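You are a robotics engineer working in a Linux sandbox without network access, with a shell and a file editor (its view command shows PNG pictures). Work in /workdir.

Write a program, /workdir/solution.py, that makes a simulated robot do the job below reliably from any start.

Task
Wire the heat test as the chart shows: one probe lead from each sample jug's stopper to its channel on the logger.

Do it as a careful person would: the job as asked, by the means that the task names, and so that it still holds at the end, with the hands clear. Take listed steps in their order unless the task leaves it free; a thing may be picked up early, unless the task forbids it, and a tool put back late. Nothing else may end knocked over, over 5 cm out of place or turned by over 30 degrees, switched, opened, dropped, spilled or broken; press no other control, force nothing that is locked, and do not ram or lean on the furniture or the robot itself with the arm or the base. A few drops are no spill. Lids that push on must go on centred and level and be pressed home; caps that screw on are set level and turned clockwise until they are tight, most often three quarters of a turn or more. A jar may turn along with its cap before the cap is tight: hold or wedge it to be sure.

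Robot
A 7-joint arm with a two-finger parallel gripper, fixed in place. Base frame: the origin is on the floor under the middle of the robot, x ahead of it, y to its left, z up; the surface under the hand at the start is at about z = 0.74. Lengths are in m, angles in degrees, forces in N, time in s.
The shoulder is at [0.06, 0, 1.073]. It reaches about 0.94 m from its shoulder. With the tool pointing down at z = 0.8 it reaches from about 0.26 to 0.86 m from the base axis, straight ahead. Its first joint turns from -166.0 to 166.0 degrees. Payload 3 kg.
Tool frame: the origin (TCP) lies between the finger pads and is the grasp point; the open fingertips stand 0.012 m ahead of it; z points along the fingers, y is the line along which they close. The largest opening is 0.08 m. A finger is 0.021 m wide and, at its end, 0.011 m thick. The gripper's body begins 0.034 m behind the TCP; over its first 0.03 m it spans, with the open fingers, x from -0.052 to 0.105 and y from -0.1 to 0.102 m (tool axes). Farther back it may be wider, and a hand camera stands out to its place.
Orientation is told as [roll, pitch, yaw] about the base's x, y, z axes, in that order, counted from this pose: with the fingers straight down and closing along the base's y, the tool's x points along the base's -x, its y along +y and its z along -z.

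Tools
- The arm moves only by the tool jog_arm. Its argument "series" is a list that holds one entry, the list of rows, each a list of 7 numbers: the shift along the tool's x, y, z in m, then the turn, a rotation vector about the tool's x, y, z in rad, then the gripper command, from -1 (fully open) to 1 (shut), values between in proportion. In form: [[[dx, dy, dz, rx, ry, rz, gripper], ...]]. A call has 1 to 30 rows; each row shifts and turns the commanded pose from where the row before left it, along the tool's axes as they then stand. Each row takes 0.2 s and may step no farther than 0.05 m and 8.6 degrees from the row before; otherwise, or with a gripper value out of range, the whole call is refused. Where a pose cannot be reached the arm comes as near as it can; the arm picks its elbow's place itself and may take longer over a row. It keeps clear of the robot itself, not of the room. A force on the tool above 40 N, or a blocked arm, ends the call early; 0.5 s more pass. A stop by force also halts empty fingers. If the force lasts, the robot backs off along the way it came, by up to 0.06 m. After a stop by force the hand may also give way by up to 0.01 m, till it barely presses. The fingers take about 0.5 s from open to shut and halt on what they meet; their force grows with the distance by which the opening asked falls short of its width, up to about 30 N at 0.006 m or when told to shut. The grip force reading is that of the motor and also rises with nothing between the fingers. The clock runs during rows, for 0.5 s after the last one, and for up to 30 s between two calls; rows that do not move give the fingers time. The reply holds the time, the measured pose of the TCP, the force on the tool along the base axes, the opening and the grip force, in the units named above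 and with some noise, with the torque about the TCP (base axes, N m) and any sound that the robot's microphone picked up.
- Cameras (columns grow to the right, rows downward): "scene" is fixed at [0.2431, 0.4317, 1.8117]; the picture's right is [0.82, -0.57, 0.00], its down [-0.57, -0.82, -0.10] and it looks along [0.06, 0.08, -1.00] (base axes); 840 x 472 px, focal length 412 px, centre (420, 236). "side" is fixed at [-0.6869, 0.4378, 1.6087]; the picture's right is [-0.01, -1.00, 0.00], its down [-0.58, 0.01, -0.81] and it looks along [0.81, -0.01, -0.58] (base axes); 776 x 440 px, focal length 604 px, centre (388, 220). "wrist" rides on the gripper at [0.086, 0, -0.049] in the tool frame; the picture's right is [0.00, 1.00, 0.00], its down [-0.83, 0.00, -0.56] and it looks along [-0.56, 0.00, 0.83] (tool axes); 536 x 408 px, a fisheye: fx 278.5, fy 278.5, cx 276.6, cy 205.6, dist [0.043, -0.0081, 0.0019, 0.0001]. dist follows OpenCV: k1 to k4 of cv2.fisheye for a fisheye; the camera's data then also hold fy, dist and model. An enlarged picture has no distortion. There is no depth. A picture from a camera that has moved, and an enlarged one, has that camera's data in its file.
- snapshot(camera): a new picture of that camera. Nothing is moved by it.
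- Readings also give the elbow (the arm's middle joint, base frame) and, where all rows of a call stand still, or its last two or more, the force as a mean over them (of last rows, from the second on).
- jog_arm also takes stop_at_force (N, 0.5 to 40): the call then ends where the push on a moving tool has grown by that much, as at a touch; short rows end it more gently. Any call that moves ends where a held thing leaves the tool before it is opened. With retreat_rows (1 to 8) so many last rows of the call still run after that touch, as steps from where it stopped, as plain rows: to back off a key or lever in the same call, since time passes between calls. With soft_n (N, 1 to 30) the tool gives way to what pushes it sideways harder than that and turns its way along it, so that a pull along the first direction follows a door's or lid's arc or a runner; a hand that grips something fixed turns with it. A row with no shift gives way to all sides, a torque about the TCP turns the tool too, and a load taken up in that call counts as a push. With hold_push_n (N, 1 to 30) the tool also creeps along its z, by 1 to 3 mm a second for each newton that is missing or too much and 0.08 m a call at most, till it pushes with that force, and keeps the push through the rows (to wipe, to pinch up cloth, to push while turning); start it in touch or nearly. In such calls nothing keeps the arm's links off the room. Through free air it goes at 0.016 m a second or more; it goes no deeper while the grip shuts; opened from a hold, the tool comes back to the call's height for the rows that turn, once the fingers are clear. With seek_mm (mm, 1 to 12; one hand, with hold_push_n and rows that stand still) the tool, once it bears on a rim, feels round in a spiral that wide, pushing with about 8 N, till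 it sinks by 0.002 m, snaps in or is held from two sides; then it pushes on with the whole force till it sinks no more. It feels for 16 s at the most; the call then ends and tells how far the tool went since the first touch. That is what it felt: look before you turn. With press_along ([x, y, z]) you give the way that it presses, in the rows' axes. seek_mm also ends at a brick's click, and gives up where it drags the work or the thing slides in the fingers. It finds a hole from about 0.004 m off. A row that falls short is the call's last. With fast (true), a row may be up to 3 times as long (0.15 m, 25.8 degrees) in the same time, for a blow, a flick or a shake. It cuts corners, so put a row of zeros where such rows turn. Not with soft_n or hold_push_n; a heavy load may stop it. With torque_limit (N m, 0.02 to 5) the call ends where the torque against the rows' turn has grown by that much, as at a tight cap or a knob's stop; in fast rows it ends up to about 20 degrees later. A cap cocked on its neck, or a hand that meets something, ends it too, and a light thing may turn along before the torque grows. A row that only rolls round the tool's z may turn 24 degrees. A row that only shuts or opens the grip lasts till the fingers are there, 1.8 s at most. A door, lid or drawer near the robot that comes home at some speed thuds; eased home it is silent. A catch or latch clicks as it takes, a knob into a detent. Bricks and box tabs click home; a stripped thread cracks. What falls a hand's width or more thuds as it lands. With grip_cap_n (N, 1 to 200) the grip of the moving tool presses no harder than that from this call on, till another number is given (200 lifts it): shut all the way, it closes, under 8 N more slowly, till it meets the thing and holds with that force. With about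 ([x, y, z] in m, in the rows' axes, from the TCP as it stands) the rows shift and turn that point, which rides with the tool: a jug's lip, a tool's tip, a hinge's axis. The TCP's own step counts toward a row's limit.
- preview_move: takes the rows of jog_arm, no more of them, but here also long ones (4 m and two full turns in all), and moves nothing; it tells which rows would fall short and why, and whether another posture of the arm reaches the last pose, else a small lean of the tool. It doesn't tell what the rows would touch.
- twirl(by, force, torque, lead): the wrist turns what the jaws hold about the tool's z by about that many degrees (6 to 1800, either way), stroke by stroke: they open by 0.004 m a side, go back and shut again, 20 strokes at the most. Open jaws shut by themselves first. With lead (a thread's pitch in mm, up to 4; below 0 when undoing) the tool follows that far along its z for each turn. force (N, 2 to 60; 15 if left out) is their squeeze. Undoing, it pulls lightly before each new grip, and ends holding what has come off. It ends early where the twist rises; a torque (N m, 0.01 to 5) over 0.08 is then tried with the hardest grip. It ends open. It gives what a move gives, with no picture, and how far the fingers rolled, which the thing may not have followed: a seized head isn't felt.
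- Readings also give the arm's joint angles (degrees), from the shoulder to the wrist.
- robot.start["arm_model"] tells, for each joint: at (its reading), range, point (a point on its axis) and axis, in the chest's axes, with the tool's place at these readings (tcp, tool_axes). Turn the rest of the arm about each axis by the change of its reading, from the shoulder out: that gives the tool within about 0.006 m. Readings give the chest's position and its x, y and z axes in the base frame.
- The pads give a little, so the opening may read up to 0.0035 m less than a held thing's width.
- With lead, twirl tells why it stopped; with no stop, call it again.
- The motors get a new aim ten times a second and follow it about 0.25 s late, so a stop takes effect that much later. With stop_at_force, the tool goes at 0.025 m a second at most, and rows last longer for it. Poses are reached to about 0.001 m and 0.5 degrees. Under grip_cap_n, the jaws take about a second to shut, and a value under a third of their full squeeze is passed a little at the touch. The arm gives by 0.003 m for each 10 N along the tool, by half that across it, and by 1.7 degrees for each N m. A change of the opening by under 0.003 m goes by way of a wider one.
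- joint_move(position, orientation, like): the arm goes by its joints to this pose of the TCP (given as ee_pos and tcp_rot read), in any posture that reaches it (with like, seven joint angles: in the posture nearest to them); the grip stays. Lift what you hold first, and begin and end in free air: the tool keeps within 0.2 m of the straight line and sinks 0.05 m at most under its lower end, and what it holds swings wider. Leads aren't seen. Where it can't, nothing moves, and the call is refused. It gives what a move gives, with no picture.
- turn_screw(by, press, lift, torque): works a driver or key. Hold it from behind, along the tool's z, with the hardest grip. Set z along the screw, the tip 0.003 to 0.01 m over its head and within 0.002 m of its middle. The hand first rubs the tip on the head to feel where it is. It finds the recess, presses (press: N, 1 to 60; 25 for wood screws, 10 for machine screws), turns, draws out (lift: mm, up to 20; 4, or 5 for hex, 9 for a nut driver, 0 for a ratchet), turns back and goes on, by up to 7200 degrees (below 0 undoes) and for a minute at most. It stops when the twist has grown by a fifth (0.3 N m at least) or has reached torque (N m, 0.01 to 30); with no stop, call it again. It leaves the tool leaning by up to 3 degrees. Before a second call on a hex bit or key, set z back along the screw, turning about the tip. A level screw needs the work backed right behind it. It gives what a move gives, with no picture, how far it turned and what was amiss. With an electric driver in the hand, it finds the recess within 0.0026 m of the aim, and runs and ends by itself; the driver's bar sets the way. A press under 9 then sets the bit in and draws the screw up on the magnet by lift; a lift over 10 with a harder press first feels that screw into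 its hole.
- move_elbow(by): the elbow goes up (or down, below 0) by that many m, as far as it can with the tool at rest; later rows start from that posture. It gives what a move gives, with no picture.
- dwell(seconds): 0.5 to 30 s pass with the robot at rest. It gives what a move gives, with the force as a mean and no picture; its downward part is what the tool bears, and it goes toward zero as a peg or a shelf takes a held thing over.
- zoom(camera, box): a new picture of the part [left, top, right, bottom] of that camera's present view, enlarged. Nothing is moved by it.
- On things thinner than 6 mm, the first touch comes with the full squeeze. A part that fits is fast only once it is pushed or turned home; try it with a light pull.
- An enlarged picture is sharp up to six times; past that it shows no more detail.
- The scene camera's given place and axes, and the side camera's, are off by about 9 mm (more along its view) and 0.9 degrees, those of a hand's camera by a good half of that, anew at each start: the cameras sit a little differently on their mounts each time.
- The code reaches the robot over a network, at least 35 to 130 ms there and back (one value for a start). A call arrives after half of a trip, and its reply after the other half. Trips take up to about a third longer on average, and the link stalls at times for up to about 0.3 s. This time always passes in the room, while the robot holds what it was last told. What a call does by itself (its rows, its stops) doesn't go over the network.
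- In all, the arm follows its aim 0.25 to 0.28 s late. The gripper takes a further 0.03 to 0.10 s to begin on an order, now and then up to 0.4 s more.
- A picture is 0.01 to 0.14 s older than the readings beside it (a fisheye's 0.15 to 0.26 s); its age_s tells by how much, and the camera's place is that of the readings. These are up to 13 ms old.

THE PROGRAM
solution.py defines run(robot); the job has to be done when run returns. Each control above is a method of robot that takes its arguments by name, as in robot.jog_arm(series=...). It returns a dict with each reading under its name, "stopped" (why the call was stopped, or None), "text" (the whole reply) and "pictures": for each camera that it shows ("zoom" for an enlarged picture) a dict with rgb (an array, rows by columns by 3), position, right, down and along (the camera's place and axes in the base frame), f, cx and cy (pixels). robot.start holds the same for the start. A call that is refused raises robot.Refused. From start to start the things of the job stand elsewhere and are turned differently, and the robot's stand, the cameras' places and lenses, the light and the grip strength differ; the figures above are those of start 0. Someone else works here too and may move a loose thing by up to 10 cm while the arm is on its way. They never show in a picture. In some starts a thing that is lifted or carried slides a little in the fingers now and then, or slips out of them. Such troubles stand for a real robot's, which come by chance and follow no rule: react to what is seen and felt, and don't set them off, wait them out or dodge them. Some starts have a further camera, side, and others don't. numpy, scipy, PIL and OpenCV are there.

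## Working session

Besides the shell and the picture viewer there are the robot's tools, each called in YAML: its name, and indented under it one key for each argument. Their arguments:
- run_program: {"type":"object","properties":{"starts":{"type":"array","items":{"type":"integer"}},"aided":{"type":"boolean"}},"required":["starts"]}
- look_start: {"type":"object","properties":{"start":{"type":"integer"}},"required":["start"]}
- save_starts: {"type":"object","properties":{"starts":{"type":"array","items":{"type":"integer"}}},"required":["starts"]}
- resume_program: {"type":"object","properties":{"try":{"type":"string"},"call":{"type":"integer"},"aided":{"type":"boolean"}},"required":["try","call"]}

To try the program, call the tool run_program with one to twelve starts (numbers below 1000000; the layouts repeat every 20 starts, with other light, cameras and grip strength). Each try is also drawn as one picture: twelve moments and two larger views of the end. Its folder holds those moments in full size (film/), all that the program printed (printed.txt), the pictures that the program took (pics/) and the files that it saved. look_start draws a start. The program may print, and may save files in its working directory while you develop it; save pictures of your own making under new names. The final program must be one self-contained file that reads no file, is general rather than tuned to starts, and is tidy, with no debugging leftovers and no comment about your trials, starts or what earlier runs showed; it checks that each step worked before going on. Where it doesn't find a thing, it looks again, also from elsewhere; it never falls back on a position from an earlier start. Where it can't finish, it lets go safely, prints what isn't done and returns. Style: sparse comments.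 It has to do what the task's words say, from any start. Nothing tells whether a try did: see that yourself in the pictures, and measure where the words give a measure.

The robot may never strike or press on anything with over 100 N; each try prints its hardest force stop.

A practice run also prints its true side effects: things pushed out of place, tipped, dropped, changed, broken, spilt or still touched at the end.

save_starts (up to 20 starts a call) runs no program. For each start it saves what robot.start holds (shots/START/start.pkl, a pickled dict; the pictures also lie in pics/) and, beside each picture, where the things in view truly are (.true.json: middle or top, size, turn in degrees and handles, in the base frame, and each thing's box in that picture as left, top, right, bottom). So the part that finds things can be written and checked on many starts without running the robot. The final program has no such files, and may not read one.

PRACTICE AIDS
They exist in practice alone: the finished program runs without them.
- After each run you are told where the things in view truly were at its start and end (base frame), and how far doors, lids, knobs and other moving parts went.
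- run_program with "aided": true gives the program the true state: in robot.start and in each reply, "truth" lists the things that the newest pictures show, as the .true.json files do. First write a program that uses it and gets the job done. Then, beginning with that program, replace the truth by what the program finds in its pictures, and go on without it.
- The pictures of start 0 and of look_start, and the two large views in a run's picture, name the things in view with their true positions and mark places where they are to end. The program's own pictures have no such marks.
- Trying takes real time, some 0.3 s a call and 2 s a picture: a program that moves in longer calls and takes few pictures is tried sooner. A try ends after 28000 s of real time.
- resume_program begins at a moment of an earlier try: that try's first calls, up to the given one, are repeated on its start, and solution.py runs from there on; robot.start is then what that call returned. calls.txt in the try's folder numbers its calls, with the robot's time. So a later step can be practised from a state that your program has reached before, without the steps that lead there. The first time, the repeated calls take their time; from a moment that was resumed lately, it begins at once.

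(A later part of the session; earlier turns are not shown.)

```bash
cd /workdir; cat src/a_base.py src/b_arm.py
```

```text
"""Wires the heat test: a probe lead from each jug's stopper to the channel that the chart gives it."""
import functools
import itertools
from dataclasses import dataclass, field

import cv2
import numpy as np
from scipy import ndimage
from scipy.optimize import least_squares, linear_sum_assignment
from scipy.sparse import csr_matrix
from scipy.sparse.csgraph import dijkstra
from scipy.spatial.transform import Rotation

X, Y, Z = np.eye(3)
FINGERS_DOWN = np.diag([-1.0, 1.0, -1.0])
NOMINAL_TABLE = 0.74

SOCKET_HEIGHT = 0.036
SOCKET_PITCH = 0.040
SOCKET_RADIUS = 0.00735
LOGGER_SIZE = np.array([0.180, 0.102, 0.085])
JUG_HEIGHT = 0.244
JUG_PROFILE = ([0.0, 0.02, 0.08, 0.13, 0.17, 0.195, 0.205, 0.222, 0.228, 0.244],
               [0.060, 0.064, 0.068, 0.065, 0.056, 0.047, 0.062, 0.062, 0.034, 0.034])


class Trouble(Exception):
    """A step could not be done."""


# ---------------------------------------------------------------- geometry

def unit(v):
    v = np.asarray(v, float)
    return v / (np.linalg.norm(v, axis=-1, keepdims=True) + 1e-12)


def flat(v):
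    return np.asarray(v, float) * [1, 1, 0]


def dist(a, b):
    return float(np.linalg.norm(np.subtract(a, b)))


def turn(axis, degrees):
    return Rotation.from_rotvec(unit(axis) * np.radians(degrees)).as_matrix()


def rotvec(matrix):
    return Rotation.from_matrix(matrix).as_rotvec()


def heading(angle):
    return np.array([np.cos(angle), np.sin(angle), 0.0])


def bearing(v):
    return float(np.arctan2(v[1], v[0]))


def hold(tip_way, lean, side=-Z):
    """Tool axes for holding a thing that points along tip_way, with the camera looking at its tip.

    side is the way from the hand to the thing across its axis; the fingers lean towards the tip.
    """
    across = unit(side - tip_way * (side @ tip_way))
    c, s = np.cos(np.radians(lean)), np.sin(np.radians(lean))
    z, x = across * c + tip_way * s, tip_way * c - across * s
    return np.column_stack([x, np.cross(z, x), z])


def peaks(score, spacing, floor):
    """Rows and columns of the local maxima above floor, best first."""
    found = np.argwhere((score >= ndimage.maximum_filter(score, spacing)) & (score > floor))
    return found[np.argsort(-score[tuple(found.T)])]


def refined_peak(score):
    """The maximum of a score map as (column, row) to a fraction of a pixel, and its value."""
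    row, col = np.unravel_index(np.argmax(score), score.shape)
    place = []
    for line, i in ((score[row], col), (score[:, col], row)):
        shift = 0.0
        if 0 < i < len(line) - 1:
            shift = 0.5 * (line[i + 1] - line[i - 1]) / (2 * line[i] - line[i - 1] - line[i + 1] + 1e-9)
        place.append(i + shift)
    return np.array(place), float(score[row, col])


# ---------------------------------------------------------------- pictures

class Sheet:
    """A pixel grid laid on a plane in the room."""

    def __init__(self, centre, right, down, width, height, step):
        self.right, self.down, self.step = right, down, step
        self.shape = (int(round(height / step)) | 1, int(round(width / step)) | 1)
        self.origin = centre - step * (right * (self.shape[1] // 2) + down * (self.shape[0] // 2))

    def point(self, col, row):
        col, row = np.asarray(col, float)[..., None], np.asarray(row, float)[..., None]
        return self.origin + self.step * (col * self.right + row * self.down)

    def pixel(self, point):
        offset = np.asarray(point) - self.origin
        return np.stack([offset @ self.right, offset @ self.down], -1) / self.step

    def points(self):
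        return self.point(*np.meshgrid(np.arange(self.shape[1]), np.arange(self.shape[0])))


class View:
    """A picture with its camera; mount is the camera's shift and turn from its given place."""

    def __init__(self, picture, mount=None, tool=None, opening=0.08):
        self.rgb = np.asarray(picture["rgb"])[..., :3].astype(np.float32)
        self.given_place = np.array(picture["position"], float)
        axes = np.column_stack([picture["right"], picture["down"], picture["along"]])
        self.given_axes = Rotation.from_matrix(axes).as_matrix()
        self.focal = np.array([picture["f"], picture.get("fy") or picture["f"]], float)
        self.centre = np.array([picture["cx"], picture["cy"]], float) - 0.5
        self.fisheye = picture.get("dist") if "fish" in str(picture.get("model")) else None
        self.tool, self.opening = tool, opening
        self.remount(np.zeros(6) if mount is None else mount)

    def remount(self, mount):
        self.place = self.given_place + self.given_axes @ mount[:3]
        self.axes = self.given_axes @ cv2.Rodrigues(np.array(mount[3:6], float))[0]

    def project(self, points):
        local = (np.asarray(points) - self.place) @ self.axes
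        if self.fisheye is None:
            scale = 1 / np.maximum(local[..., 2], 1e-4)
        else:
            radius = np.hypot(local[..., 0], local[..., 1]) + 1e-12
            angle = np.arctan2(radius, local[..., 2])
            scale = angle * np.polyval(np.r_[self.fisheye[::-1], 1], angle ** 2) / radius
        return local[..., :2] * scale[..., None] * self.focal + self.centre

    def ray(self, pixel):
        x = (np.asarray(pixel, float) - self.centre) / self.focal
        if self.fisheye is not None:
            x = cv2.fisheye.undistortPoints(x.reshape(1, 1, 2), np.eye(3), np.array(self.fisheye)).ravel()
        return self.axes @ unit(np.r_[x, 1])

    def hit(self, pixel, height):
        ray = self.ray(pixel)
        return self.place + ray * (height - self.place[2]) / min(ray[2], -1e-6)

    def sample(self, points):
        """Colours at a 2-D array of points, and where they are in the picture and not behind a finger."""
        pixels = np.clip(self.project(points), -100, 5000).astype(np.float32)
        colours = cv2.remap(self.rgb, pixels, None, cv2.INTER_CUBIC, borderMode=cv2.BORDER_REPLICATE)
        seen = cv2.remap(self.unhidden(), pixels, None, cv2.INTER_NEAREST) > 0
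        return np.clip(colours, 0, 255), seen

    def unhidden(self):
        mask = np.ones(self.rgb.shape[:2], np.uint8)
        if self.tool is not None:
            place, axes = self.tool
            for side in (-1, 1):
                corners = [[x, side * (self.opening / 2 + y), z] for x in (-0.013, 0.013)
                           for y, z in ((-0.002, 0.014), (0.018, 0.014), (-0.002, -0.034), (0.032, -0.034))]
                outline = np.clip(self.project(place + np.array(corners) @ axes.T), -20000, 20000)
                cv2.fillConvexPoly(mask, cv2.convexHull(outline.astype(np.int32)), 0)
        return mask


def grey(rgb):
    return rgb.mean(-1)


def blur(image, sigma):
    return cv2.GaussianBlur(image.astype(np.float32), (0, 0), sigma)


def greenness(rgb):
    return (rgb[..., 1] - rgb[..., 0]) / (rgb[..., 1] + rgb[..., 0] + 12)


def yellowness(rgb):
    red, green, blue = np.moveaxis(rgb, -1, 0)
    return (np.minimum(red * 0.85, green * 1.3) - blue - 2 * np.maximum(green - red, 0)) / (red + 40)


def match(image, template):
    """Normalised correlation, the same size as the image."""
    rows, cols = template.shape[0] // 2, template.shape[1] // 2
    padded = cv2.copyMakeBorder(image.astype(np.float32), rows, rows, cols, cols, cv2.BORDER_REPLICATE)
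    return cv2.matchTemplate(padded, template.astype(np.float32), cv2.TM_CCOEFF_NORMED)


def rings(radii, shades, step):
    """A picture of concentric bands; the last radius only sets its size."""
    half = int(round(radii[-1] / step))
    radius = np.hypot(*np.mgrid[-half:half + 1, -half:half + 1]) * step
    picture = np.full(radius.shape, float(shades[0]))
    for edge, inner, outer in zip(radii, shades, shades[1:]):
        picture += (outer - inner) * np.clip((radius - edge) / step + 0.5, 0, 1)
    return blur(picture, 0.7)


def probe_sightings(view, height):
    """Places of small yellow things that lie on green."""
    count, labels, stats, centres = cv2.connectedComponentsWithStats((yellowness(view.rgb) > 0.45).astype(np.uint8))
    green = greenness(view.rgb) > 0.08
    places = []
    for i in range(1, count):
        place = view.hit(centres[i], height)
        scale = view.focal[0] / dist(place, view.place)
        if not 6e-5 < stats[i, cv2.CC_STAT_AREA] / scale ** 2 < 1.2e-3 or np.linalg.norm(flat(place)) > 1.0:
            continue
        col, row, half = int(centres[i][0]), int(centres[i][1]), int(0.03 * scale) + 2
        if green[max(row - half, 0):row + half, max(col - half, 0):col + half].mean() > 0.3:
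            places.append(place)
    return places


# ---------------------------------------------------------------- the room and the arm

@dataclass
class Jug:
    hole: np.ndarray
    colour: np.ndarray = None
    channel: int = None
    wired: bool = False


@dataclass
class Room:
    """What the arm has to keep clear of. Till the jugs are found, all below their tops counts as taken."""
    table: float = NOMINAL_TABLE
    logger: np.ndarray = None
    back: np.ndarray = None
    edge: float = -0.25
    jugs: list = field(default_factory=list)

    @property
    def right(self):
        return np.cross(self.back, Z)

    def at(self, right, back, up):
        return flat(self.logger) + right * self.right + back * self.back + (self.table + up) * Z

    def local(self, points):
        return (points - self.at(0, 0, 0)) @ np.column_stack([self.right, self.back, Z])

    def socket(self, index):
        return self.at((index - 1.5) * SOCKET_PITCH, 0, SOCKET_HEIGHT)

    def gap(self, points):
        """Distance from the things on and around the bench; the bench top itself is left out."""
        if not self.jugs:
            return points[..., 2] - self.table - JUG_HEIGHT
        local = self.local(points)
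        right, back, up = np.moveaxis(local, -1, 0)
        outside = np.abs(local - [0, LOGGER_SIZE[1] / 2, 0]) - LOGGER_SIZE * [0.5, 0.5, 1]
        gap = np.linalg.norm(np.maximum(outside, 0), axis=-1) + np.minimum(outside.max(-1), 0)
        gap = np.minimum(gap, np.maximum(0.19 - back, up - 0.5))
        span = max(0.34, *(abs(self.local(jug.hole)[0]) for jug in self.jugs))
        gap = np.minimum(gap, span + 0.19 - np.abs(right))
        girth = np.interp(up, *JUG_PROFILE)
        for jug in self.jugs:
            radial = np.linalg.norm(points[..., :2] - jug.hole[:2], axis=-1)
            above = up - JUG_HEIGHT
            gap = np.minimum(gap, np.where(above > 0, np.hypot(np.maximum(radial - 0.05, 0), above), radial - girth))
            if jug.wired:
                gap = np.minimum(gap, np.hypot(radial, np.maximum(np.abs(above) - 0.06, 0)) - 0.008)
        return gap


def box_points(x, y, z, step=0.014):
    grid = np.array(list(itertools.product(
        *(np.linspace(a, b, int(np.ceil((b - a) / step)) + 1) for a, b in (x, y, z)))))
    return grid[(np.isclose(grid, [x[0], y[0], z[0]]) | np.isclose(grid, [x[1], y[1], z[1]])).sum(1) >= 2]


HAND = np.vstack([
    box_points((-0.020, 0.020), (-0.102, 0.102), (-0.100, -0.034)),
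    box_points((-0.020, 0.020), (-0.102, 0.102), (-0.078, -0.056)),
    box_points((-0.032, 0.032), (-0.050, 0.050), (-0.112, -0.065), 0.025),
    box_points((-0.052, -0.029), (-0.016, 0.016), (-0.082, -0.046), 0.02),
    box_points((0.074, 0.106), (-0.013, 0.013), (-0.084, -0.052), 0.02),
    box_points((-0.030, 0.030), (-0.090, -0.040), (-0.137, -0.112), 0.03),
])


def finger_points(opening):
    tips = box_points((-0.0105, 0.0105), (opening / 2, opening / 2 + 0.012), (-0.008, 0.012), 0.03)
    roots = box_points((-0.0105, 0.0105), (opening / 2, opening / 2 + 0.026), (-0.034, -0.030), 0.03)
    return np.vstack([tips, roots, tips * [1, -1, 1], roots * [1, -1, 1]])


class Arm:
    """Kinematics for many postures at once."""

    def __init__(self, start):
        model = start["arm_model"]
        chest, chest_axes = np.array(start["chest position"]), np.array(start["chest axes"])
        self.zero = np.radians(model["at"])
        self.low, self.high = np.radians(model["range"]).T
        self.points = chest + np.array(model["point"]) @ chest_axes
        self.axes = unit(np.array(model["axis"]) @ chest_axes)
        self.tcp = chest + np.array(model["tcp"]) @ chest_axes
        self.tool = Rotation.from_matrix((np.array(model["tool_axes"]) @ chest_axes).T).as_matrix()
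        self.skews = [np.cross(np.eye(3), axis) for axis in self.axes]

    def chain(self, q):
        """Tool places and axes, and each joint's point and axis."""
        angles = (np.atleast_2d(q) - self.zero)[..., None, None]
        frame, shift = np.eye(3) * np.ones((len(angles), 1, 1)), 0.0
        points, axes = [], []
        for i, skew in enumerate(self.skews):
            points.append(frame @ self.points[i] + shift)
            axes.append(frame @ self.axes[i])
            frame = frame @ (np.eye(3) + np.sin(angles[:, i]) * skew + (1 - np.cos(angles[:, i])) * (skew @ skew))
            shift = points[-1] - frame @ self.points[i]
        return frame @ self.tcp + shift, frame @ self.tool, np.stack(points, 1), np.stack(axes, 1)

    def solve(self, place, axes, q, rounds=25):
        """Postures near q that put the tool at the pose, and which of them do."""
        q = np.atleast_2d(q).copy()
        for _ in range(rounds):
            tcp, tool, points, joint_axes = self.chain(q)
            error = np.hstack([place - tcp, 0.3 * rotvec(axes @ tool.transpose(0, 2, 1))])
            if np.abs(error).max() < 1e-5:
                break
            columns = np.concatenate([np.cross(joint_axes, tcp[:, None] - points), 0.3 * joint_axes], 2)
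            normal = columns.transpose(0, 2, 1) @ columns + 2e-5 * np.eye(6)
            step = (columns @ np.linalg.solve(normal, error[..., None]))[..., 0]
            q = np.clip(q + step / np.maximum(np.abs(step).max(1, keepdims=True) / 0.5, 1), self.low, self.high)
        return q, np.abs(error).max(1) < 4e-4

    def link_gap(self, q, room):
        tcp, tool, points, axes = self.chain(q)
        wrist, fore, pivot, roll = points[:, 5], axes[:, 4], axes[:, 5], tool[:, :, 2]
        flange = tcp - 0.207 * roll
        balls = [(wrist, 0.054), (wrist + 0.07 * pivot, 0.055), (wrist - 0.07 * fore + 0.09 * pivot, 0.042),
                 (wrist - 0.13 * fore + 0.08 * pivot, 0.042), (wrist - 0.19 * fore + 0.04 * pivot, 0.055),
                 (wrist - 0.25 * fore, 0.06), (wrist - 0.32 * fore, 0.065), (points[:, 3], 0.09),
                 (flange - 0.04 * roll, 0.052), (flange + 0.01 * roll, 0.052), (flange + 0.06 * roll, 0.047),
                 ((wrist + flange) / 2, 0.052)]
        centres, radii = np.stack([centre for centre, _ in balls], 1), [radius for _, radius in balls]
        return (np.minimum(room.gap(centres), centres[..., 2] - room.table) - radii).min(1)

    def postures(self, place, axes, room, near):
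        """Postures for a pose, best first, with their costs: away from the joints' ends and the room."""
        random = np.random.default_rng(0)
        swing = random.uniform(-65, 65, 160)
        seeds = np.radians(np.column_stack([
            np.degrees(bearing(place)) - swing, random.uniform(-10, 50, 160), swing, np.full(160, 120.0),
            random.uniform(-155, 155, 160), random.uniform(-10, 80, 160), random.uniform(-190, 110, 160)]))
        q, reached = self.solve(place, axes, np.vstack([near, near + random.normal(0, 0.25, (30, 7)), seeds]))
        q = q[reached]
        if not len(q):
            return q, np.zeros(0)
        margin = np.degrees(np.minimum(q - self.low, self.high - q))
        gap = self.link_gap(q, room)
        cost = ((np.maximum(20 - margin, 0) / 8) ** 2).sum(1) + (np.maximum(0.06 - gap, 0) / 0.016) ** 2
        cost += (q[:, 2] / 0.9) ** 2 + 0.25 * ((q - near) ** 2).sum(1)
        order = [i for i in np.argsort(cost) if gap[i] > 0.008 and margin[i].min() > 3]
        return q[order], cost[order]


class Hand:
    """Moves the robot and takes its pictures."""

    def __init__(self, robot, room):
        self.robot, self.room, self.arm = robot, room, Arm(robot.start)
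        self.reading = robot.start
        self.aim = self.pose()
        self.opening = 0.08
        self.load, self.tether = np.zeros((0, 3)), None
        self.mount = np.zeros(6)
        self.wrist = robot.start["pictures"].get("wrist") or robot.snapshot(camera="wrist")["pictures"]["wrist"]
        view, (place, axes) = View(self.wrist), self.aim
        self.eye_place, self.eye_axes = axes.T @ (view.place - place), axes.T @ view.axes

    def pose(self):
        axes = Rotation.from_euler("xyz", self.reading["tcp_rot"], degrees=True).as_matrix() @ FINGERS_DOWN
        return np.array(self.reading["ee_pos"], float), axes

    def joints(self):
        return np.radians(self.reading["joint angles"])

    def note(self, reading, aim):
        self.reading = reading
        astray = reading["stopped"] or dist(self.pose()[0], aim[0]) > 0.008
        self.aim = self.pose() if astray else aim
        return reading

    def rest(self, seconds=0.5):
        """Waits, and gives the mean force on the tool."""
        self.reading = self.robot.dwell(seconds=seconds)
        return np.array(self.reading.get("mean force", self.reading["ft_force"]), float)

    def jog(self, rows, aim, **options):
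        grip = float(np.clip(1 - self.opening / 0.04, -1, 1))
        rows = [[*map(float, row), grip] for row in rows]
        return self.note(self.robot.jog_arm(series=[rows], **options), aim)

    def grip(self, opening, **options):
        self.opening = opening
        self.jog([np.zeros(6)] * 2, self.aim, **options)
        return self.reading["grip_width"]

    def line(self, place, axes=None, step=0.03, **options):
        """Goes straight to a pose; tells whether the move was stopped."""
        start, start_axes = self.aim
        axes = start_axes if axes is None else axes
        spin = rotvec(start_axes.T @ axes)
        count = int(max(dist(place, start) / step, np.linalg.norm(spin) / 0.12)) + 1
        frames = start_axes @ Rotation.from_rotvec(np.outer(np.arange(count + 1) / count, spin)).as_matrix()
        rows = [np.r_[frame.T @ (place - start), spin] / count for frame in frames[:-1]]
        for first in range(0, count, 30):
            last = min(first + 30, count)
            if self.jog(rows[first:last], (start + (place - start) * last / count, frames[last]), **options)["stopped"]:
                return True
        return False

    def shift(self, by, **options):
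        return self.line(self.aim[0] + by, **options)

    def settle(self, place, axes):
        """Goes to a pose close by, and takes out what the joints' friction leaves."""
        for _ in range(4):
            self.aim = self.pose()
            if dist(self.aim[0], place) < 0.0005 and np.linalg.norm(rotvec(self.aim[1].T @ axes)) < 0.006:
                break
            self.line(place, axes)
            self.rest()

    def hand_gap(self, places, axes, opening=None):
        """Least distance of the hand and its load from the room's things, and from the bench top."""
        body = np.vstack([HAND, finger_points(self.opening if opening is None else opening), self.load])
        points = np.reshape(places, (-1, 1, 3)) + body @ np.reshape(axes, (-1, 3, 3)).transpose(0, 2, 1)
        return self.room.gap(points).min(1), points[..., 2].min(1) - self.room.table

    def route_cost(self, stops):
        """The length of a way through postures, or infinity where it isn't clear."""
        q = np.vstack([np.linspace(a, b, int(np.abs(b - a).max() / 0.07) + 3) for a, b in zip(stops, stops[1:])])
        places, axes = self.arm.chain(q)[:2]
        gap = np.minimum.reduce([*self.hand_gap(places, axes), self.arm.link_gap(q, self.room)])
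        gone = np.r_[0, np.cumsum(np.linalg.norm(np.diff(places, axis=0), axis=1))]
        wanted = np.minimum(0.03, np.minimum(gap[0] + 0.1 * gone, gap[-1] + 0.1 * (gone[-1] - gone)) - 0.004)
        if (gap < wanted).any():
            return np.inf
        if len(self.load):
            stretch = np.linalg.norm(places - self.tether, axis=1)
            out = self.room.local(places)[:, 1]
            if stretch.max() > max(0.5, *(stretch[[0, -1]] + 0.02)) or out.min() < min(-0.2, *(out[[0, -1]] - 0.02)):
                return np.inf
        turned = np.linalg.norm(rotvec(axes[:-1].transpose(0, 2, 1) @ axes[1:]), axis=1).sum()
        return 4 * gone[-1] + turned * (2.0 if len(self.load) else 0.3)

    def routes(self, start, goal):
        yield [start, goal]
        toward_robot = -heading(bearing(self.aim[0])) if self.room.back is None else -self.room.back
        for up, near in ((0.06, 0.02), (0.03, 0.08), (0.12, 0.06), (0.22, 0.05), (0.12, 0.14), (0.32, 0.08)):
            detours = []
            for q in (start, (start + goal) / 2, goal):
                place, axes = self.arm.chain(q)[:2]
                moved, reached = self.arm.solve(place[0] + up * Z + near * toward_robot, axes[0], q)
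                detours.append(moved[0] if reached[0] else q)
            for chosen in ((1,), (0,), (2,), (0, 2), (0, 1, 2)):
                yield [start, *(detours[i] for i in chosen), goal]

    def plan(self, place, axes, then=None):
        """Postures to go through to a pose; the last also suits going on straight to the place then."""
        start = self.joints()
        goals, costs = self.arm.postures(place if then is None else then, axes, self.room, start)
        best, best_cost, tried = None, np.inf, []
        for goal, cost in zip(goals, costs):
            if cost > best_cost or len(tried) == 8:
                break
            if any(np.abs(goal - other).max() < 0.3 for other in tried):
                continue
            tried.append(goal)
            goal, reached = self.arm.solve(place, axes, goal)
            if not reached[0] or self.arm.link_gap(goal, self.room)[0] < 0.008:
                continue
            for stops in self.routes(start, goal[0]):
                total = cost + self.route_cost(stops)
                if total < best_cost:
                    best, best_cost = stops, total
                if np.isfinite(total):
                    break
        return best

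    def reach(self, place, axes, then=None):
        """Goes to a pose through free air, if there is a way."""
        stops = self.plan(place, axes, then)
        if stops is None:
            return False
        for a, b in zip(stops, stops[1:]):
            for q in np.linspace(a, b, int(np.abs(b - a).max() / 0.9) + 2)[1:]:
                places, frames = self.arm.chain(q)[:2]
                if np.allclose(q, stops[-1]):
                    places, frames = [place], [axes]
                self.swing(places[0], frames[0], q)
        if dist(self.pose()[0], place) > 0.008:
            raise Trouble("the arm fell short")
        return True

    def swing(self, place, axes, q):
        angles = Rotation.from_matrix(axes @ FINGERS_DOWN).as_euler("xyz", degrees=True)
        try:
            self.note(self.robot.joint_move(position=place.tolist(), orientation=angles.tolist(),
                                            like=np.degrees(q).tolist()), (place, axes))
        except self.robot.Refused:
            self.line(place, axes)
        if self.reading["stopped"]:
            raise Trouble(f"the arm was stopped: {self.reading['stopped']}")

    def gaze(self, target, distance, pitch, yaw, roll=0.0):
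        """The tool pose from which the wrist camera looks at a point."""
        ahead = heading(yaw)
        along = ahead * np.cos(np.radians(pitch)) - Z * np.sin(np.radians(pitch))
        right = turn(along, roll) @ np.cross(Z, ahead)
        axes = np.column_stack([right, np.cross(along, right), along]) @ self.eye_axes.T
        return target - distance * along - axes @ self.eye_place, axes

    def look_from(self, target, distance, *angles):
        """Points the camera at a target, from farther off where there is no room; tells whether it could."""
        for extra in (0, 0.03, 0.06, 0.1, 0.15):
            place, axes = self.gaze(target, distance + extra, *angles)
            if min(gap[0] for gap in self.hand_gap(place, axes)) > 0.03 and self.reach(place, axes):
                self.rest()
                return True
        return False

    def picture(self, target=None, radius=None):
        """The wrist camera's whole view, or the part round a point, enlarged."""
        if target is None:
            picture = self.robot.snapshot(camera="wrist")["pictures"]["wrist"]
        else:
            place, axes = self.pose()
            view = View(self.wrist)
            view.given_place, view.given_axes = place + axes @ self.eye_place, axes @ self.eye_axes
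            view.remount(self.mount)
            size = np.array(view.rgb.shape[1::-1])
            half = np.clip(view.focal[0] * np.arctan(radius / dist(target, view.place)), 20, size.min() // 2)
            middle = np.clip(view.project(target), half, size - half)
            box = [int(edge) for edge in np.r_[middle - half, middle + half]]
            picture = self.robot.zoom(camera="wrist", box=box)["pictures"]["zoom"]
        return View(picture, self.mount, self.pose(), self.reading["grip_width"])
```

```bash
cd /workdir; cat src/c_see.py src/d_leads.py src/e_hold.py
```

```text
# ---------------------------------------------------------------- finding the logger and the jugs

def socket_picture(step):
    return rings((0.002, 0.003, SOCKET_RADIUS, 0.0105), (0.25, 0.55, 0.35, 1.0), step)


def locate_logger(view, around, table):
    """The middle of a row of four sockets and the way into them, or None."""
    back = unit(flat(around - view.place))
    sheet = Sheet(flat(around) + (table + SOCKET_HEIGHT) * Z, np.cross(back, Z), -back, 0.6, 0.45, 0.001)
    colours, seen = view.sample(sheet.points())
    shade = grey(colours)
    score = match(shade, socket_picture(sheet.step)) * seen * (blur(shade, 2) < 0.9 * blur(shade, 9))
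    near_best = ndimage.maximum_filter(score, 3)
    best, best_score = None, 0.6
    for a, b in itertools.permutations(peaks(score, 9, 0.5)[:60], 2):
        if a[1] < b[1] and abs(dist(a, b) * sheet.step - 3 * SOCKET_PITCH) < 0.008:
            values = near_best[tuple(np.rint(np.linspace(a, b, 4)).astype(int).T)]
            if values.mean() > best_score and values.min() > 0.45:
                best, best_score = (sheet.point(a[1], a[0]), sheet.point(b[1], b[0])), values.mean()
    return best and ((best[0] + best[1]) / 2, np.cross(Z, unit(best[1] - best[0])))


def socket_pixels(view, room, slack):
    """Where each socket is in the picture, looked for within slack of where it should be."""
    sheet = Sheet(room.logger, room.right, -Z, 0.15 + 2 * slack, 0.03 + 2 * slack, 0.00025)
    colours, seen = view.sample(sheet.points())
    template = socket_picture(sheet.step)
    score = match(grey(colours), template) * ndimage.minimum_filter(seen, len(template))
    expected = np.rint([sheet.pixel(room.socket(i)) for i in range(4)]).astype(int)

    def window(pixel, half):
        return score[pixel[1] - half:pixel[1] + half + 1, pixel[0] - half:pixel[0] + half + 1]

    wide, narrow = int(slack / sheet.step), 14
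    offset = np.rint(refined_peak(sum(window(pixel, wide) for pixel in expected))[0] - wide).astype(int)
    found = []
    for i, pixel in enumerate(expected + offset):
        place, value = refined_peak(window(pixel, narrow))
        if value > 0.7:
            found.append((i, view.project(sheet.point(*(pixel + place - narrow)))))
    return found


def adjust(sightings, room):
    """Fits the logger's place and the camera's mount to sightings of the sockets; gives the mount and the miss."""
    def misses(x):
        room.logger, room.back, room.table = x[6:9].copy(), heading(x[9]), x[8] - SOCKET_HEIGHT
        errors = [x[:3] / [0.005, 0.005, 0.01], x[3:6] / 0.008, [(room.table - NOMINAL_TABLE) / 0.01]]
        for view, found in sightings:
            view.remount(x[:6])
            for i, pixel in found:
                socket = room.socket(i)
                errors.append((view.project(socket) - pixel) / view.focal * dist(socket, view.place) / 0.0002)
        return np.concatenate(errors)

    start = np.r_[np.zeros(6), room.logger, bearing(room.back)]
    fit = least_squares(misses, start, loss="soft_l1", f_scale=2.0, x_scale=0.01)
    return fit.x[:6], 0.0002 * float(np.sqrt(np.mean(misses(fit.x)[7:] ** 2)))


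def stopper_picture(step, size=0.022):
    return rings((0.0024, 0.0045, 0.009, size), (0.25, 0.85, 0.15, 1.0), step)


def locate_stoppers(view, around, room, width, depth, step=0.001):
    """The holes in the stoppers near a point, the clearest first."""
    sheet = Sheet(flat(around) + (room.table + JUG_HEIGHT) * Z, room.right, -room.back, width, depth, step)
    colours, seen = view.sample(sheet.points())
    blue = colours[..., 2]
    score = match(blue, stopper_picture(step)) * seen * (blur(blue, 0.004 / step) < 0.8 * blur(blue, 0.013 / step))
    return [sheet.point(*(refined_peak(score[row - 1:row + 2, col - 1:col + 2])[0] + [col - 1, row - 1]))
            for row, col in peaks(score, int(0.09 / step), 0.78) if min(row, col) > 0]


def jug_colour(view, jug, table):
    facing = bearing(view.place - jug.hole)
    points = [[flat(jug.hole) + np.interp(up, *JUG_PROFILE) * heading(facing + angle) + (table + up) * Z
               for angle in np.linspace(-0.6, 0.6, 12)] for up in np.linspace(0.07, 0.17, 12)]
    colours, seen = view.sample(np.array(points))
    return np.median(colours[seen], axis=0) if seen.mean() > 0.4 else None


# ---------------------------------------------------------------- reading the chart

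def glyph(ink):
    """A sign's ink, cut out and brought to a standard size."""
    rows, cols = np.nonzero(ink > 0.45 * ink.max())
    cut = ink[max(rows.min() - 1, 0):rows.max() + 2, max(cols.min() - 1, 0):cols.max() + 2]
    cut = blur(cv2.resize(cut, (20, 28), interpolation=cv2.INTER_AREA), 1.3)
    return unit((cut - cut.mean()).ravel())


def socket_labels(view, room):
    """The digit under each socket."""
    labels = []
    for i in range(4):
        sheet = Sheet(room.socket(i) - 0.022 * Z, room.right, -Z, 0.026, 0.023, 0.0005)
        shade = grey(view.sample(sheet.points())[0])
        labels.append(glyph(np.clip(1 - shade / np.percentile(shade, 85, axis=1, keepdims=True), 0, 1)))
    return labels


def chart_rows(view, around, room):
    """For each arrow on the chart: the colour of the jug drawn before it and the last sign after it."""
    facing = unit(around - view.place)
    right = unit(room.right - facing * (room.right @ facing))
    colours = view.sample(Sheet(around, right, np.cross(facing, right), 0.56, 0.5, 0.0005).points())[0]
    darkest = colours.min(-1)
    paper = cv2.morphologyEx(blur(darkest, 1), cv2.MORPH_CLOSE, np.ones((71, 71), np.uint8))
    ink = np.clip(1 - darkest / (paper + 1), 0, 1) * (paper > 0.55 * np.percentile(paper, 85))
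    _, labels, stats, _ = cv2.connectedComponentsWithStats((ink > 0.25).astype(np.uint8))
    arrows = []
    for i, (left, top, width, height, _) in enumerate(stats):
        thickness = (labels[top:top + height, left:left + width] == i).sum(0)
        if i and 45 < width < 160 and 2.3 < width / height < 6 and thickness[:int(0.6 * width)].max() < 0.65 * height:
            arrows.append((left, top + height // 2, width))
    columns = [[b for b in arrows if abs(b[0] - a[0]) < a[2] / 2] for a in arrows]
    solid = cv2.erode((ink > 0.2).astype(np.uint8), np.ones((17, 17), np.uint8)) > 0
    rows = []
    for left, row, width in max(columns, key=len, default=[]):
        band = slice(max(row - int(0.3 * width), 0), row + int(0.3 * width))
        after = ink[band, left + width + 2:]
        inked = np.flatnonzero(after.max(0) > 0.55 * after[:, :2 * width].max())
        text = np.split(inked, np.flatnonzero(np.diff(inked) > 0.3 * width) + 1)[0]
        icon = np.flatnonzero(solid[row, :left])
        if len(text) > 9 and len(icon):
            last = text[np.argmax(np.diff(text) * (text[1:] > text[-1] - 0.4 * width)) + 1:]
            icon = icon[icon > icon[-1] - 0.2 * width]
            rows.append((np.median(colours[row, icon], axis=0), glyph(after[:, max(last[0] - 4, 0):last[-1] + 5])))
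    return rows


def hue(colour):
    return np.r_[colour / (colour.sum() + 30), colour.sum() / 1000]


def best_pairs(cost):
    """The cheapest assignment of rows to columns, and by how much the next one is dearer."""
    orders = list(itertools.permutations(range(cost.shape[1]), cost.shape[0]))
    totals = np.array([cost[np.arange(len(cost)), order].sum() for order in orders])
    ranking = np.argsort(totals)
    return orders[ranking[0]], totals[ranking[1]] - totals[ranking[0]] if len(orders) > 1 else np.inf


def read_chart(rows, labels, jugs):
    """The socket for each jug, or None where the reading isn't sure."""
    if len(rows) != len(jugs):
        return None
    likeness = np.array([[sign @ label for label in labels] for _, sign in rows])
    sockets, sign_lead = best_pairs(1 - likeness)
    row_of, colour_lead = best_pairs(np.array([[dist(hue(jug.colour), hue(c)) for c, _ in rows] for jug in jugs]))
    if sign_lead < 0.15 or colour_lead < 0.15 or likeness[np.arange(len(rows)), sockets].min() < 0.6:
        return None
    return [sockets[row] for row in row_of]


# ---------------------------------------------------------------- finding the leads

@dataclass(frozen=True)
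class Kind:
    """Sizes of a lead's end, along its axis from the front of its body."""
    name: str
    pin: float
    pin_radius: float
    body: float
    radius: float
    boot: float
    grip: float


PLUG = Kind("plug", 0.014, 0.00175, 0.028, 0.006, 0.008, 0.0185)
PROBE = Kind("probe", 0.045, 0.002, 0.032, 0.0065, 0.008, 0.019)
STENCIL = (0.1, 0.024)


@dataclass(eq=False)
class End:
    """A plug or probe: where the front of its body is, and the way it points."""
    kind: Kind
    front: np.ndarray
    way: np.ndarray
    score: float = 0.0
    bench: "Bench" = None

    def along(self, distance):
        return self.front + np.multiply.outer(distance, self.way)

    @property
    def middle(self):
        return self.along(-self.kind.body / 2)

    @property
    def tail(self):
        return self.along(-self.kind.body - self.kind.boot)


@functools.lru_cache(None)
def stencils(kind, step):
    """Weights that pick out an end in each of a bench picture's layers."""
    points = Sheet(np.zeros(3), X, Y, *STENCIL, step).points()
    ahead, aside = points[..., 0] - kind.body / 2, np.abs(points[..., 1])

    def box(rear, front, radius):
        inside = np.clip(np.minimum(ahead - rear, front - ahead) / step + 0.5, 0, 1)
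        return inside * np.clip((radius - aside) / step + 0.5, 0, 1)

    def mean(area):
        return area / area.sum()

    tail = -kind.body - kind.boot
    body, boot = box(-kind.body, 0, kind.radius), box(tail, -kind.body, 0.003)
    rim = box(tail - 0.002, 0.005, kind.radius + 0.004) - body
    light = 0.12 * mean(box(tail - 0.012, tail - 0.001, 0.002)) - 0.1 * mean(boot)
    if kind is PLUG:
        weights = {"dark": 0.7 * (body + 2 * boot - rim) / body.sum(),
                   "light": light - 0.12 * mean(box(0.017, 0.027, 0.002))}
    else:
        weights = {"yellow": 0.7 * (body - rim) / body.sum(), "dark": 0.15 * mean(boot), "light": light}
    return {name: layer.astype(np.float32) for name, layer in weights.items()}


class Bench:
    """A picture of the bench top as seen from straight above, sorted into bare green and the things on it."""

    def __init__(self, view, room, centre, width, depth, step):
        self.sheet = Sheet(flat(centre) + (room.table + 0.006) * Z, room.right, -room.back, width, depth, step)
        points = self.sheet.points()
        self.colours, seen = view.sample(points)
        self.seen = seen & ~self.shaded(view, room)
        coarse = cv2.resize(self.colours, None, fx=step / 0.003, fy=step / 0.003, interpolation=cv2.INTER_AREA)
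        ground = cv2.resize(cv2.medianBlur(coarse.astype(np.uint8), 17), self.sheet.shape[::-1]).astype(np.float32)
        red, green = self.colours[..., 0], self.colours[..., 1]
        self.on_bench = self.seen & (room.local(points)[..., 1] > room.edge) & (greenness(ground) > 0.03)
        self.foreign = np.clip(1.25 - 1.4 * greenness(self.colours) / np.maximum(greenness(ground), 0.05), 0, 1)
        self.yellow = np.clip((yellowness(self.colours) - 0.15) / 0.25, 0, 1) * self.seen
        self.light = np.clip((red - ground[..., 0]) / (0.6 * ground[..., 1] + 15), 0, 1) * (1 - self.yellow) * self.seen
        self.dark = self.foreign * np.clip((1.15 - green / (ground[..., 1] + 1)) / 0.3, 0, 1) * self.on_bench

    def shaded(self, view, room):
        """The part of the sheet that the logger and the jugs hide."""
        circle = np.array([heading(angle) for angle in np.linspace(0, 2 * np.pi, 24)])
        solids = [np.array([room.at(*(LOGGER_SIZE * corner)) for corner in itertools.product((-0.5, 0.5), (0, 1), (0, 1))])]
        solids += [np.vstack([flat(jug.hole) + radius * circle + (room.table + up) * Z for up, radius in zip(*JUG_PROFILE)])
                   for jug in room.jugs]
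        mask = np.zeros(self.sheet.shape, np.uint8)
        for solid in solids:
            drop = np.maximum(view.place[2] - solid[:, 2:], 0.02)
            shadow = view.place + (solid - view.place) * (view.place[2] - self.sheet.origin[2]) / drop
            cv2.fillConvexPoly(mask, cv2.convexHull(self.sheet.pixel(shadow).astype(np.int32)), 1)
        return mask > 0

    def at(self, layer, points):
        pixels = self.sheet.pixel(points)
        return ndimage.map_coordinates(layer, [pixels[..., 1], pixels[..., 0]], order=1, output=np.float32)

    def likeness(self, kind, middle, angle, slack):
        """The best place, within slack of a middle, for an end that points one way."""
        way = heading(angle)
        patch = Sheet(middle, way, np.cross(Z, way), STENCIL[0] + 2 * slack, STENCIL[1] + 2 * slack, self.sheet.step)
        corners = self.sheet.pixel(patch.point([0, 1, 0], [0, 0, 1]))
        warp = np.column_stack([corners[1] - corners[0], corners[2] - corners[0], corners[0]])
        score = 0
        for name, weights in stencils(kind, self.sheet.step).items():
            layer = cv2.warpAffine(getattr(self, name), warp, patch.shape[::-1],
                                   flags=cv2.INTER_LINEAR | cv2.WARP_INVERSE_MAP)
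            score = score + cv2.matchTemplate(layer, weights, cv2.TM_CCORR)
        place, value = refined_peak(score)
        return End(kind, patch.point(*(place + np.array(weights.shape[::-1]) // 2)) + way * kind.body / 2, way, value)

    def fit(self, kind, middle):
        best = max((self.likeness(kind, middle, angle, 0.012) for angle in np.radians(np.arange(0, 360, 12))),
                   key=lambda end: end.score)
        for spread in (5, 2, 1):
            angles = bearing(best.way) + np.radians([-spread, 0, spread])
            best = max((self.likeness(kind, best.middle, angle, 0.003) for angle in angles), key=lambda end: end.score)
        return best

    def ends(self, kind):
        """The plugs or probes that lie here, the clearest first."""
        step = self.sheet.step
        blobs = blur(self.dark if kind is PLUG else self.yellow, 0.005 / step)
        found = []
        for row, col in peaks(blobs, int(0.015 / step), 0.35)[:12]:
            place = self.sheet.point(col, row)
            if all(dist(place, end.middle) > 0.012 for end in found):
                found.append(self.fit(kind, place))
        found.sort(key=lambda end: -end.score)
        return [end for i, end in enumerate(found)
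                if end.score > 0.38 and all(dist(end.middle, other.middle) > 0.01 for other in found[:i])]

    def follow(self, end, steps=95, stride=0.008):
        """Smooth, light lines from an end's tail: for each step the places, headings, costs and forerunners."""
        ridge = np.clip(2.2 * (blur(self.light, 0.0012 / self.sheet.step) - blur(self.light, 0.005 / self.sheet.step)), 0, 1)
        bends = np.radians([0, 5, -5, 11, -11, 19, -19, 30, -30, 45, -45, 165, -165, 175, -175])
        bend_costs = np.minimum((bends / 0.45) ** 2, 6)
        trail = [(end.tail[None], np.array([bearing(-end.way)]), np.zeros(1), np.zeros(1, int))]
        for _ in range(steps):
            places, angles, costs, _ = trail[-1]
            before = np.repeat(np.arange(len(places)), len(bends))
            angles = (angles[:, None] + bends).ravel()
            ways = stride * np.column_stack([np.cos(angles), np.sin(angles), 0 * angles])
            strength = np.minimum(self.at(ridge, places[before] + ways), self.at(ridge, places[before] + ways / 2))
            places = places[before] + ways
            costs = (costs[:, None] + bend_costs).ravel() + 2 * np.clip(1 - strength / 0.7, 0, 1) ** 2
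            order = np.argsort(costs)[:4000]
            cells = np.rint(np.column_stack([places[order, :2] / 0.003, angles[order] % (2 * np.pi) / 0.2])).astype(int)
            keep = order[np.sort(np.unique(cells @ [1 << 24, 1 << 8, 1], return_index=True)[1])[:500]]
            trail.append((places[keep], angles[keep], costs[keep], before[keep]))
        return trail

    def litter(self, end):
        """Maps of all else that lies about an end, and of what of it stands higher than a cable."""
        own, step = np.zeros(self.sheet.shape, np.uint8), self.sheet.step
        for line, width in (([end.along(end.kind.pin), end.front], 0.008), ([end.tail, *self.cable(end, 7)], 0.011)):
            cv2.polylines(own, [np.rint(self.sheet.pixel(line)).astype(np.int32)], False, 1, int(width / step))
        corners = [end.along(along) + aside * (end.kind.radius + 0.0025) * np.cross(Z, end.way)
                   for along in (0.003, -end.kind.body - end.kind.boot) for aside in (-1, 1)]
        cv2.fillConvexPoly(own, cv2.convexHull(np.rint(self.sheet.pixel(corners)).astype(np.int32)), 1)
        others = self.on_bench & (own == 0)
        low = blur(np.maximum(self.light * self.foreign, self.dark) * others, 0.001 / step)
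        tall = blur(np.maximum(self.yellow, self.dark) * others, 0.002 / step)
        return np.clip((low - 0.25) / 0.4, 0, 1), np.clip((tall - 0.3) / 0.4, 0, 1)

    def cable(self, end, steps):
        """Points along the first stretch of an end's cable."""
        trail, index, points = self.follow(end, steps + 4), 0, []
        for places, _, _, before in trail[::-1]:
            points.append(places[index])
            index = before[index]
        return np.array(points[::-1][:steps])


def link_cost(trail, probe):
    """How poorly a traced cable of about a lead's length runs into a probe's tail."""
    return min((costs + (np.linalg.norm(places - probe.tail, axis=1) / 0.008) ** 2
                + 4 * (1 - np.cos(angles - bearing(probe.way)))).min() for places, angles, costs, _ in trail[60:])


def side_by_side_cost(plug, probe):
    offset = probe.tail - plug.tail
    return min(abs(offset @ plug.way) / 0.004 + np.linalg.norm(offset) / 0.02 + 12 * dist(plug.way, probe.way), 22)


def bench_edge(view, room):
    """How far in front of the logger the green top ends."""
    sheet = Sheet(room.at(0, -0.25, 0), room.right, -room.back, 0.5, 0.4, 0.002)
    colours, seen = view.sample(sheet.points())
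    green = ((greenness(colours) > 0.05) & seen).mean(1)
    return room.local(sheet.point(0, np.argmax(np.cumsum(green - 0.5))))[1]


# ---------------------------------------------------------------- choosing how to take hold

LEAN = 45
TOUCH_HEIGHT = 0.016
OVER_CABLES = 0.0052
SELF_SQUARING = np.radians(46)


@dataclass
class Pinch:
    """A way to pick an end up. A firm one holds it for insertion; the others only serve to shift it."""
    place: np.ndarray
    axes: np.ndarray
    opening: float
    firm: bool
    dirt: float
    cost: float

    @property
    def way(self):
        return unit(flat(self.axes[:, 0]))


def hover_offset(room):
    return 0.06 * Z - 0.03 * room.back


def both_sides(middle, way, along, aside):
    """Points that fill two strips, one on each side of a line."""
    ahead, out = np.meshgrid(np.arange(-along, along + 1e-6, 0.0015), np.arange(*aside, 0.0015))
    offsets = np.multiply.outer(np.array([out, -out]), np.cross(Z, way))
    return middle + np.multiply.outer(ahead, way) + offsets


def pinches(end, bench, hand):
    """All ways to pick an end up, the best first."""
    kind, room, found = end.kind, hand.room, []
    low, tall = bench.litter(end)
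    for skew in np.radians(np.arange(-180, 180, 5)):
        way, slant = heading(bearing(end.way) + skew), np.arccos(abs(np.cos(skew)))
        axes = hold(way, LEAN)
        half = min(0.009 * np.tan(slant) + kind.radius / (np.cos(slant) + 1e-6), kind.body / 2 + kind.pin)
        for firm in (True, False) if abs(skew) < SELF_SQUARING else (False,):
            middle = flat(end.along(-kind.grip) if firm else end.middle)
            place = middle + (room.table + TOUCH_HEIGHT + (0 if firm else OVER_CABLES)) * Z
            path = [place, place + 0.02 * Z, place + hover_offset(room)]
            gap = hand.hand_gap(path, axes, min(2 * half + 0.012, 0.08))[0].min()
            if gap < 0.005 or half > 0.037:
                continue
            for spare in (0.003, 0.0055):
                under = both_sides(middle, way, 0.006, (0, half + spare + 0.013))
                beside = both_sides(middle, way, 0.012, (0, half + spare + 0.015))
                dirt = max(bench.at(low, under).max() * (1 if firm else 0.1), bench.at(tall, beside).max())
                cost = (0 if firm else 2.5) + slant + 8 * dirt + max(0.015 - gap, 0) / 0.015 - 60 * spare
                cost += max(-way @ room.back, 0) * 2
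                found.append(Pinch(place, axes, min(2 * (half + spare), 0.08), firm, dirt, cost))
    return sorted(found, key=lambda pinch: pinch.cost)


def clear_spots(held, tool, bench, hand):
    """Places to lay a held end where it can then be taken firmly, the nearest first, each with the tool's pose."""
    kind, room, step = held.kind, hand.room, 0.002
    sheet = Sheet(room.at(0, (room.edge - 0.01) / 2, 0), room.right, -room.back, 0.7, -room.edge - 0.01, step)
    points = sheet.points()
    litter = bench.at(sum(bench.litter(held)) + 0.5 * ~bench.on_bench, points)
    stencil = Sheet(np.zeros(3), room.right, -room.back, 0.14, 0.14, step).points()
    choices = []
    for angle in np.radians(np.arange(-90, 91, 15)):
        way = heading(bearing(room.back) + angle)
        ahead, aside = stencil @ way, np.abs(stencil @ np.cross(Z, way))
        area = (aside < 0.011) & (ahead > -kind.body) & (ahead < kind.body / 2 + kind.pin + 0.004)
        area |= (aside < 0.032) & (np.abs(ahead) < 0.014)
        dirt = cv2.filter2D(litter, -1, area.astype(np.float32), borderType=cv2.BORDER_REPLICATE)[::4, ::4]
        places, spin = points[::4, ::4], np.arccos(np.clip(way @ held.way, -1, 1))
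        brink = np.maximum(room.edge + 0.06 - room.local(places)[..., 1], 0)
        cost = np.sqrt(np.maximum(dirt, 0)) + np.linalg.norm(flat(places - held.middle), axis=-1) / 0.04 + spin + brink / 0.005
        choices += [(cost.flat[i], places.reshape(-1, 3)[i], way) for i in np.argsort(cost, axis=None)[:150]]
    for _, place, way in sorted(choices, key=lambda choice: choice[0]):
        spin = turn(Z, np.degrees(bearing(way) - bearing(held.way)))
        goal = flat(place) + spin @ (tool[0] - flat(held.middle)), spin @ tool[1]
        regrip = [place + height * Z for height in (TOUCH_HEIGHT, 0.06)]
        eased = hold(unit(way + 0.35 * room.back), LEAN)
        if hand.hand_gap(*goal)[0][0] > 0.012 and hand.hand_gap(regrip, eased, 0.04)[0].min() > 0.02:
            yield End(kind, place + kind.radius * Z + way * kind.body / 2, way), goal
```

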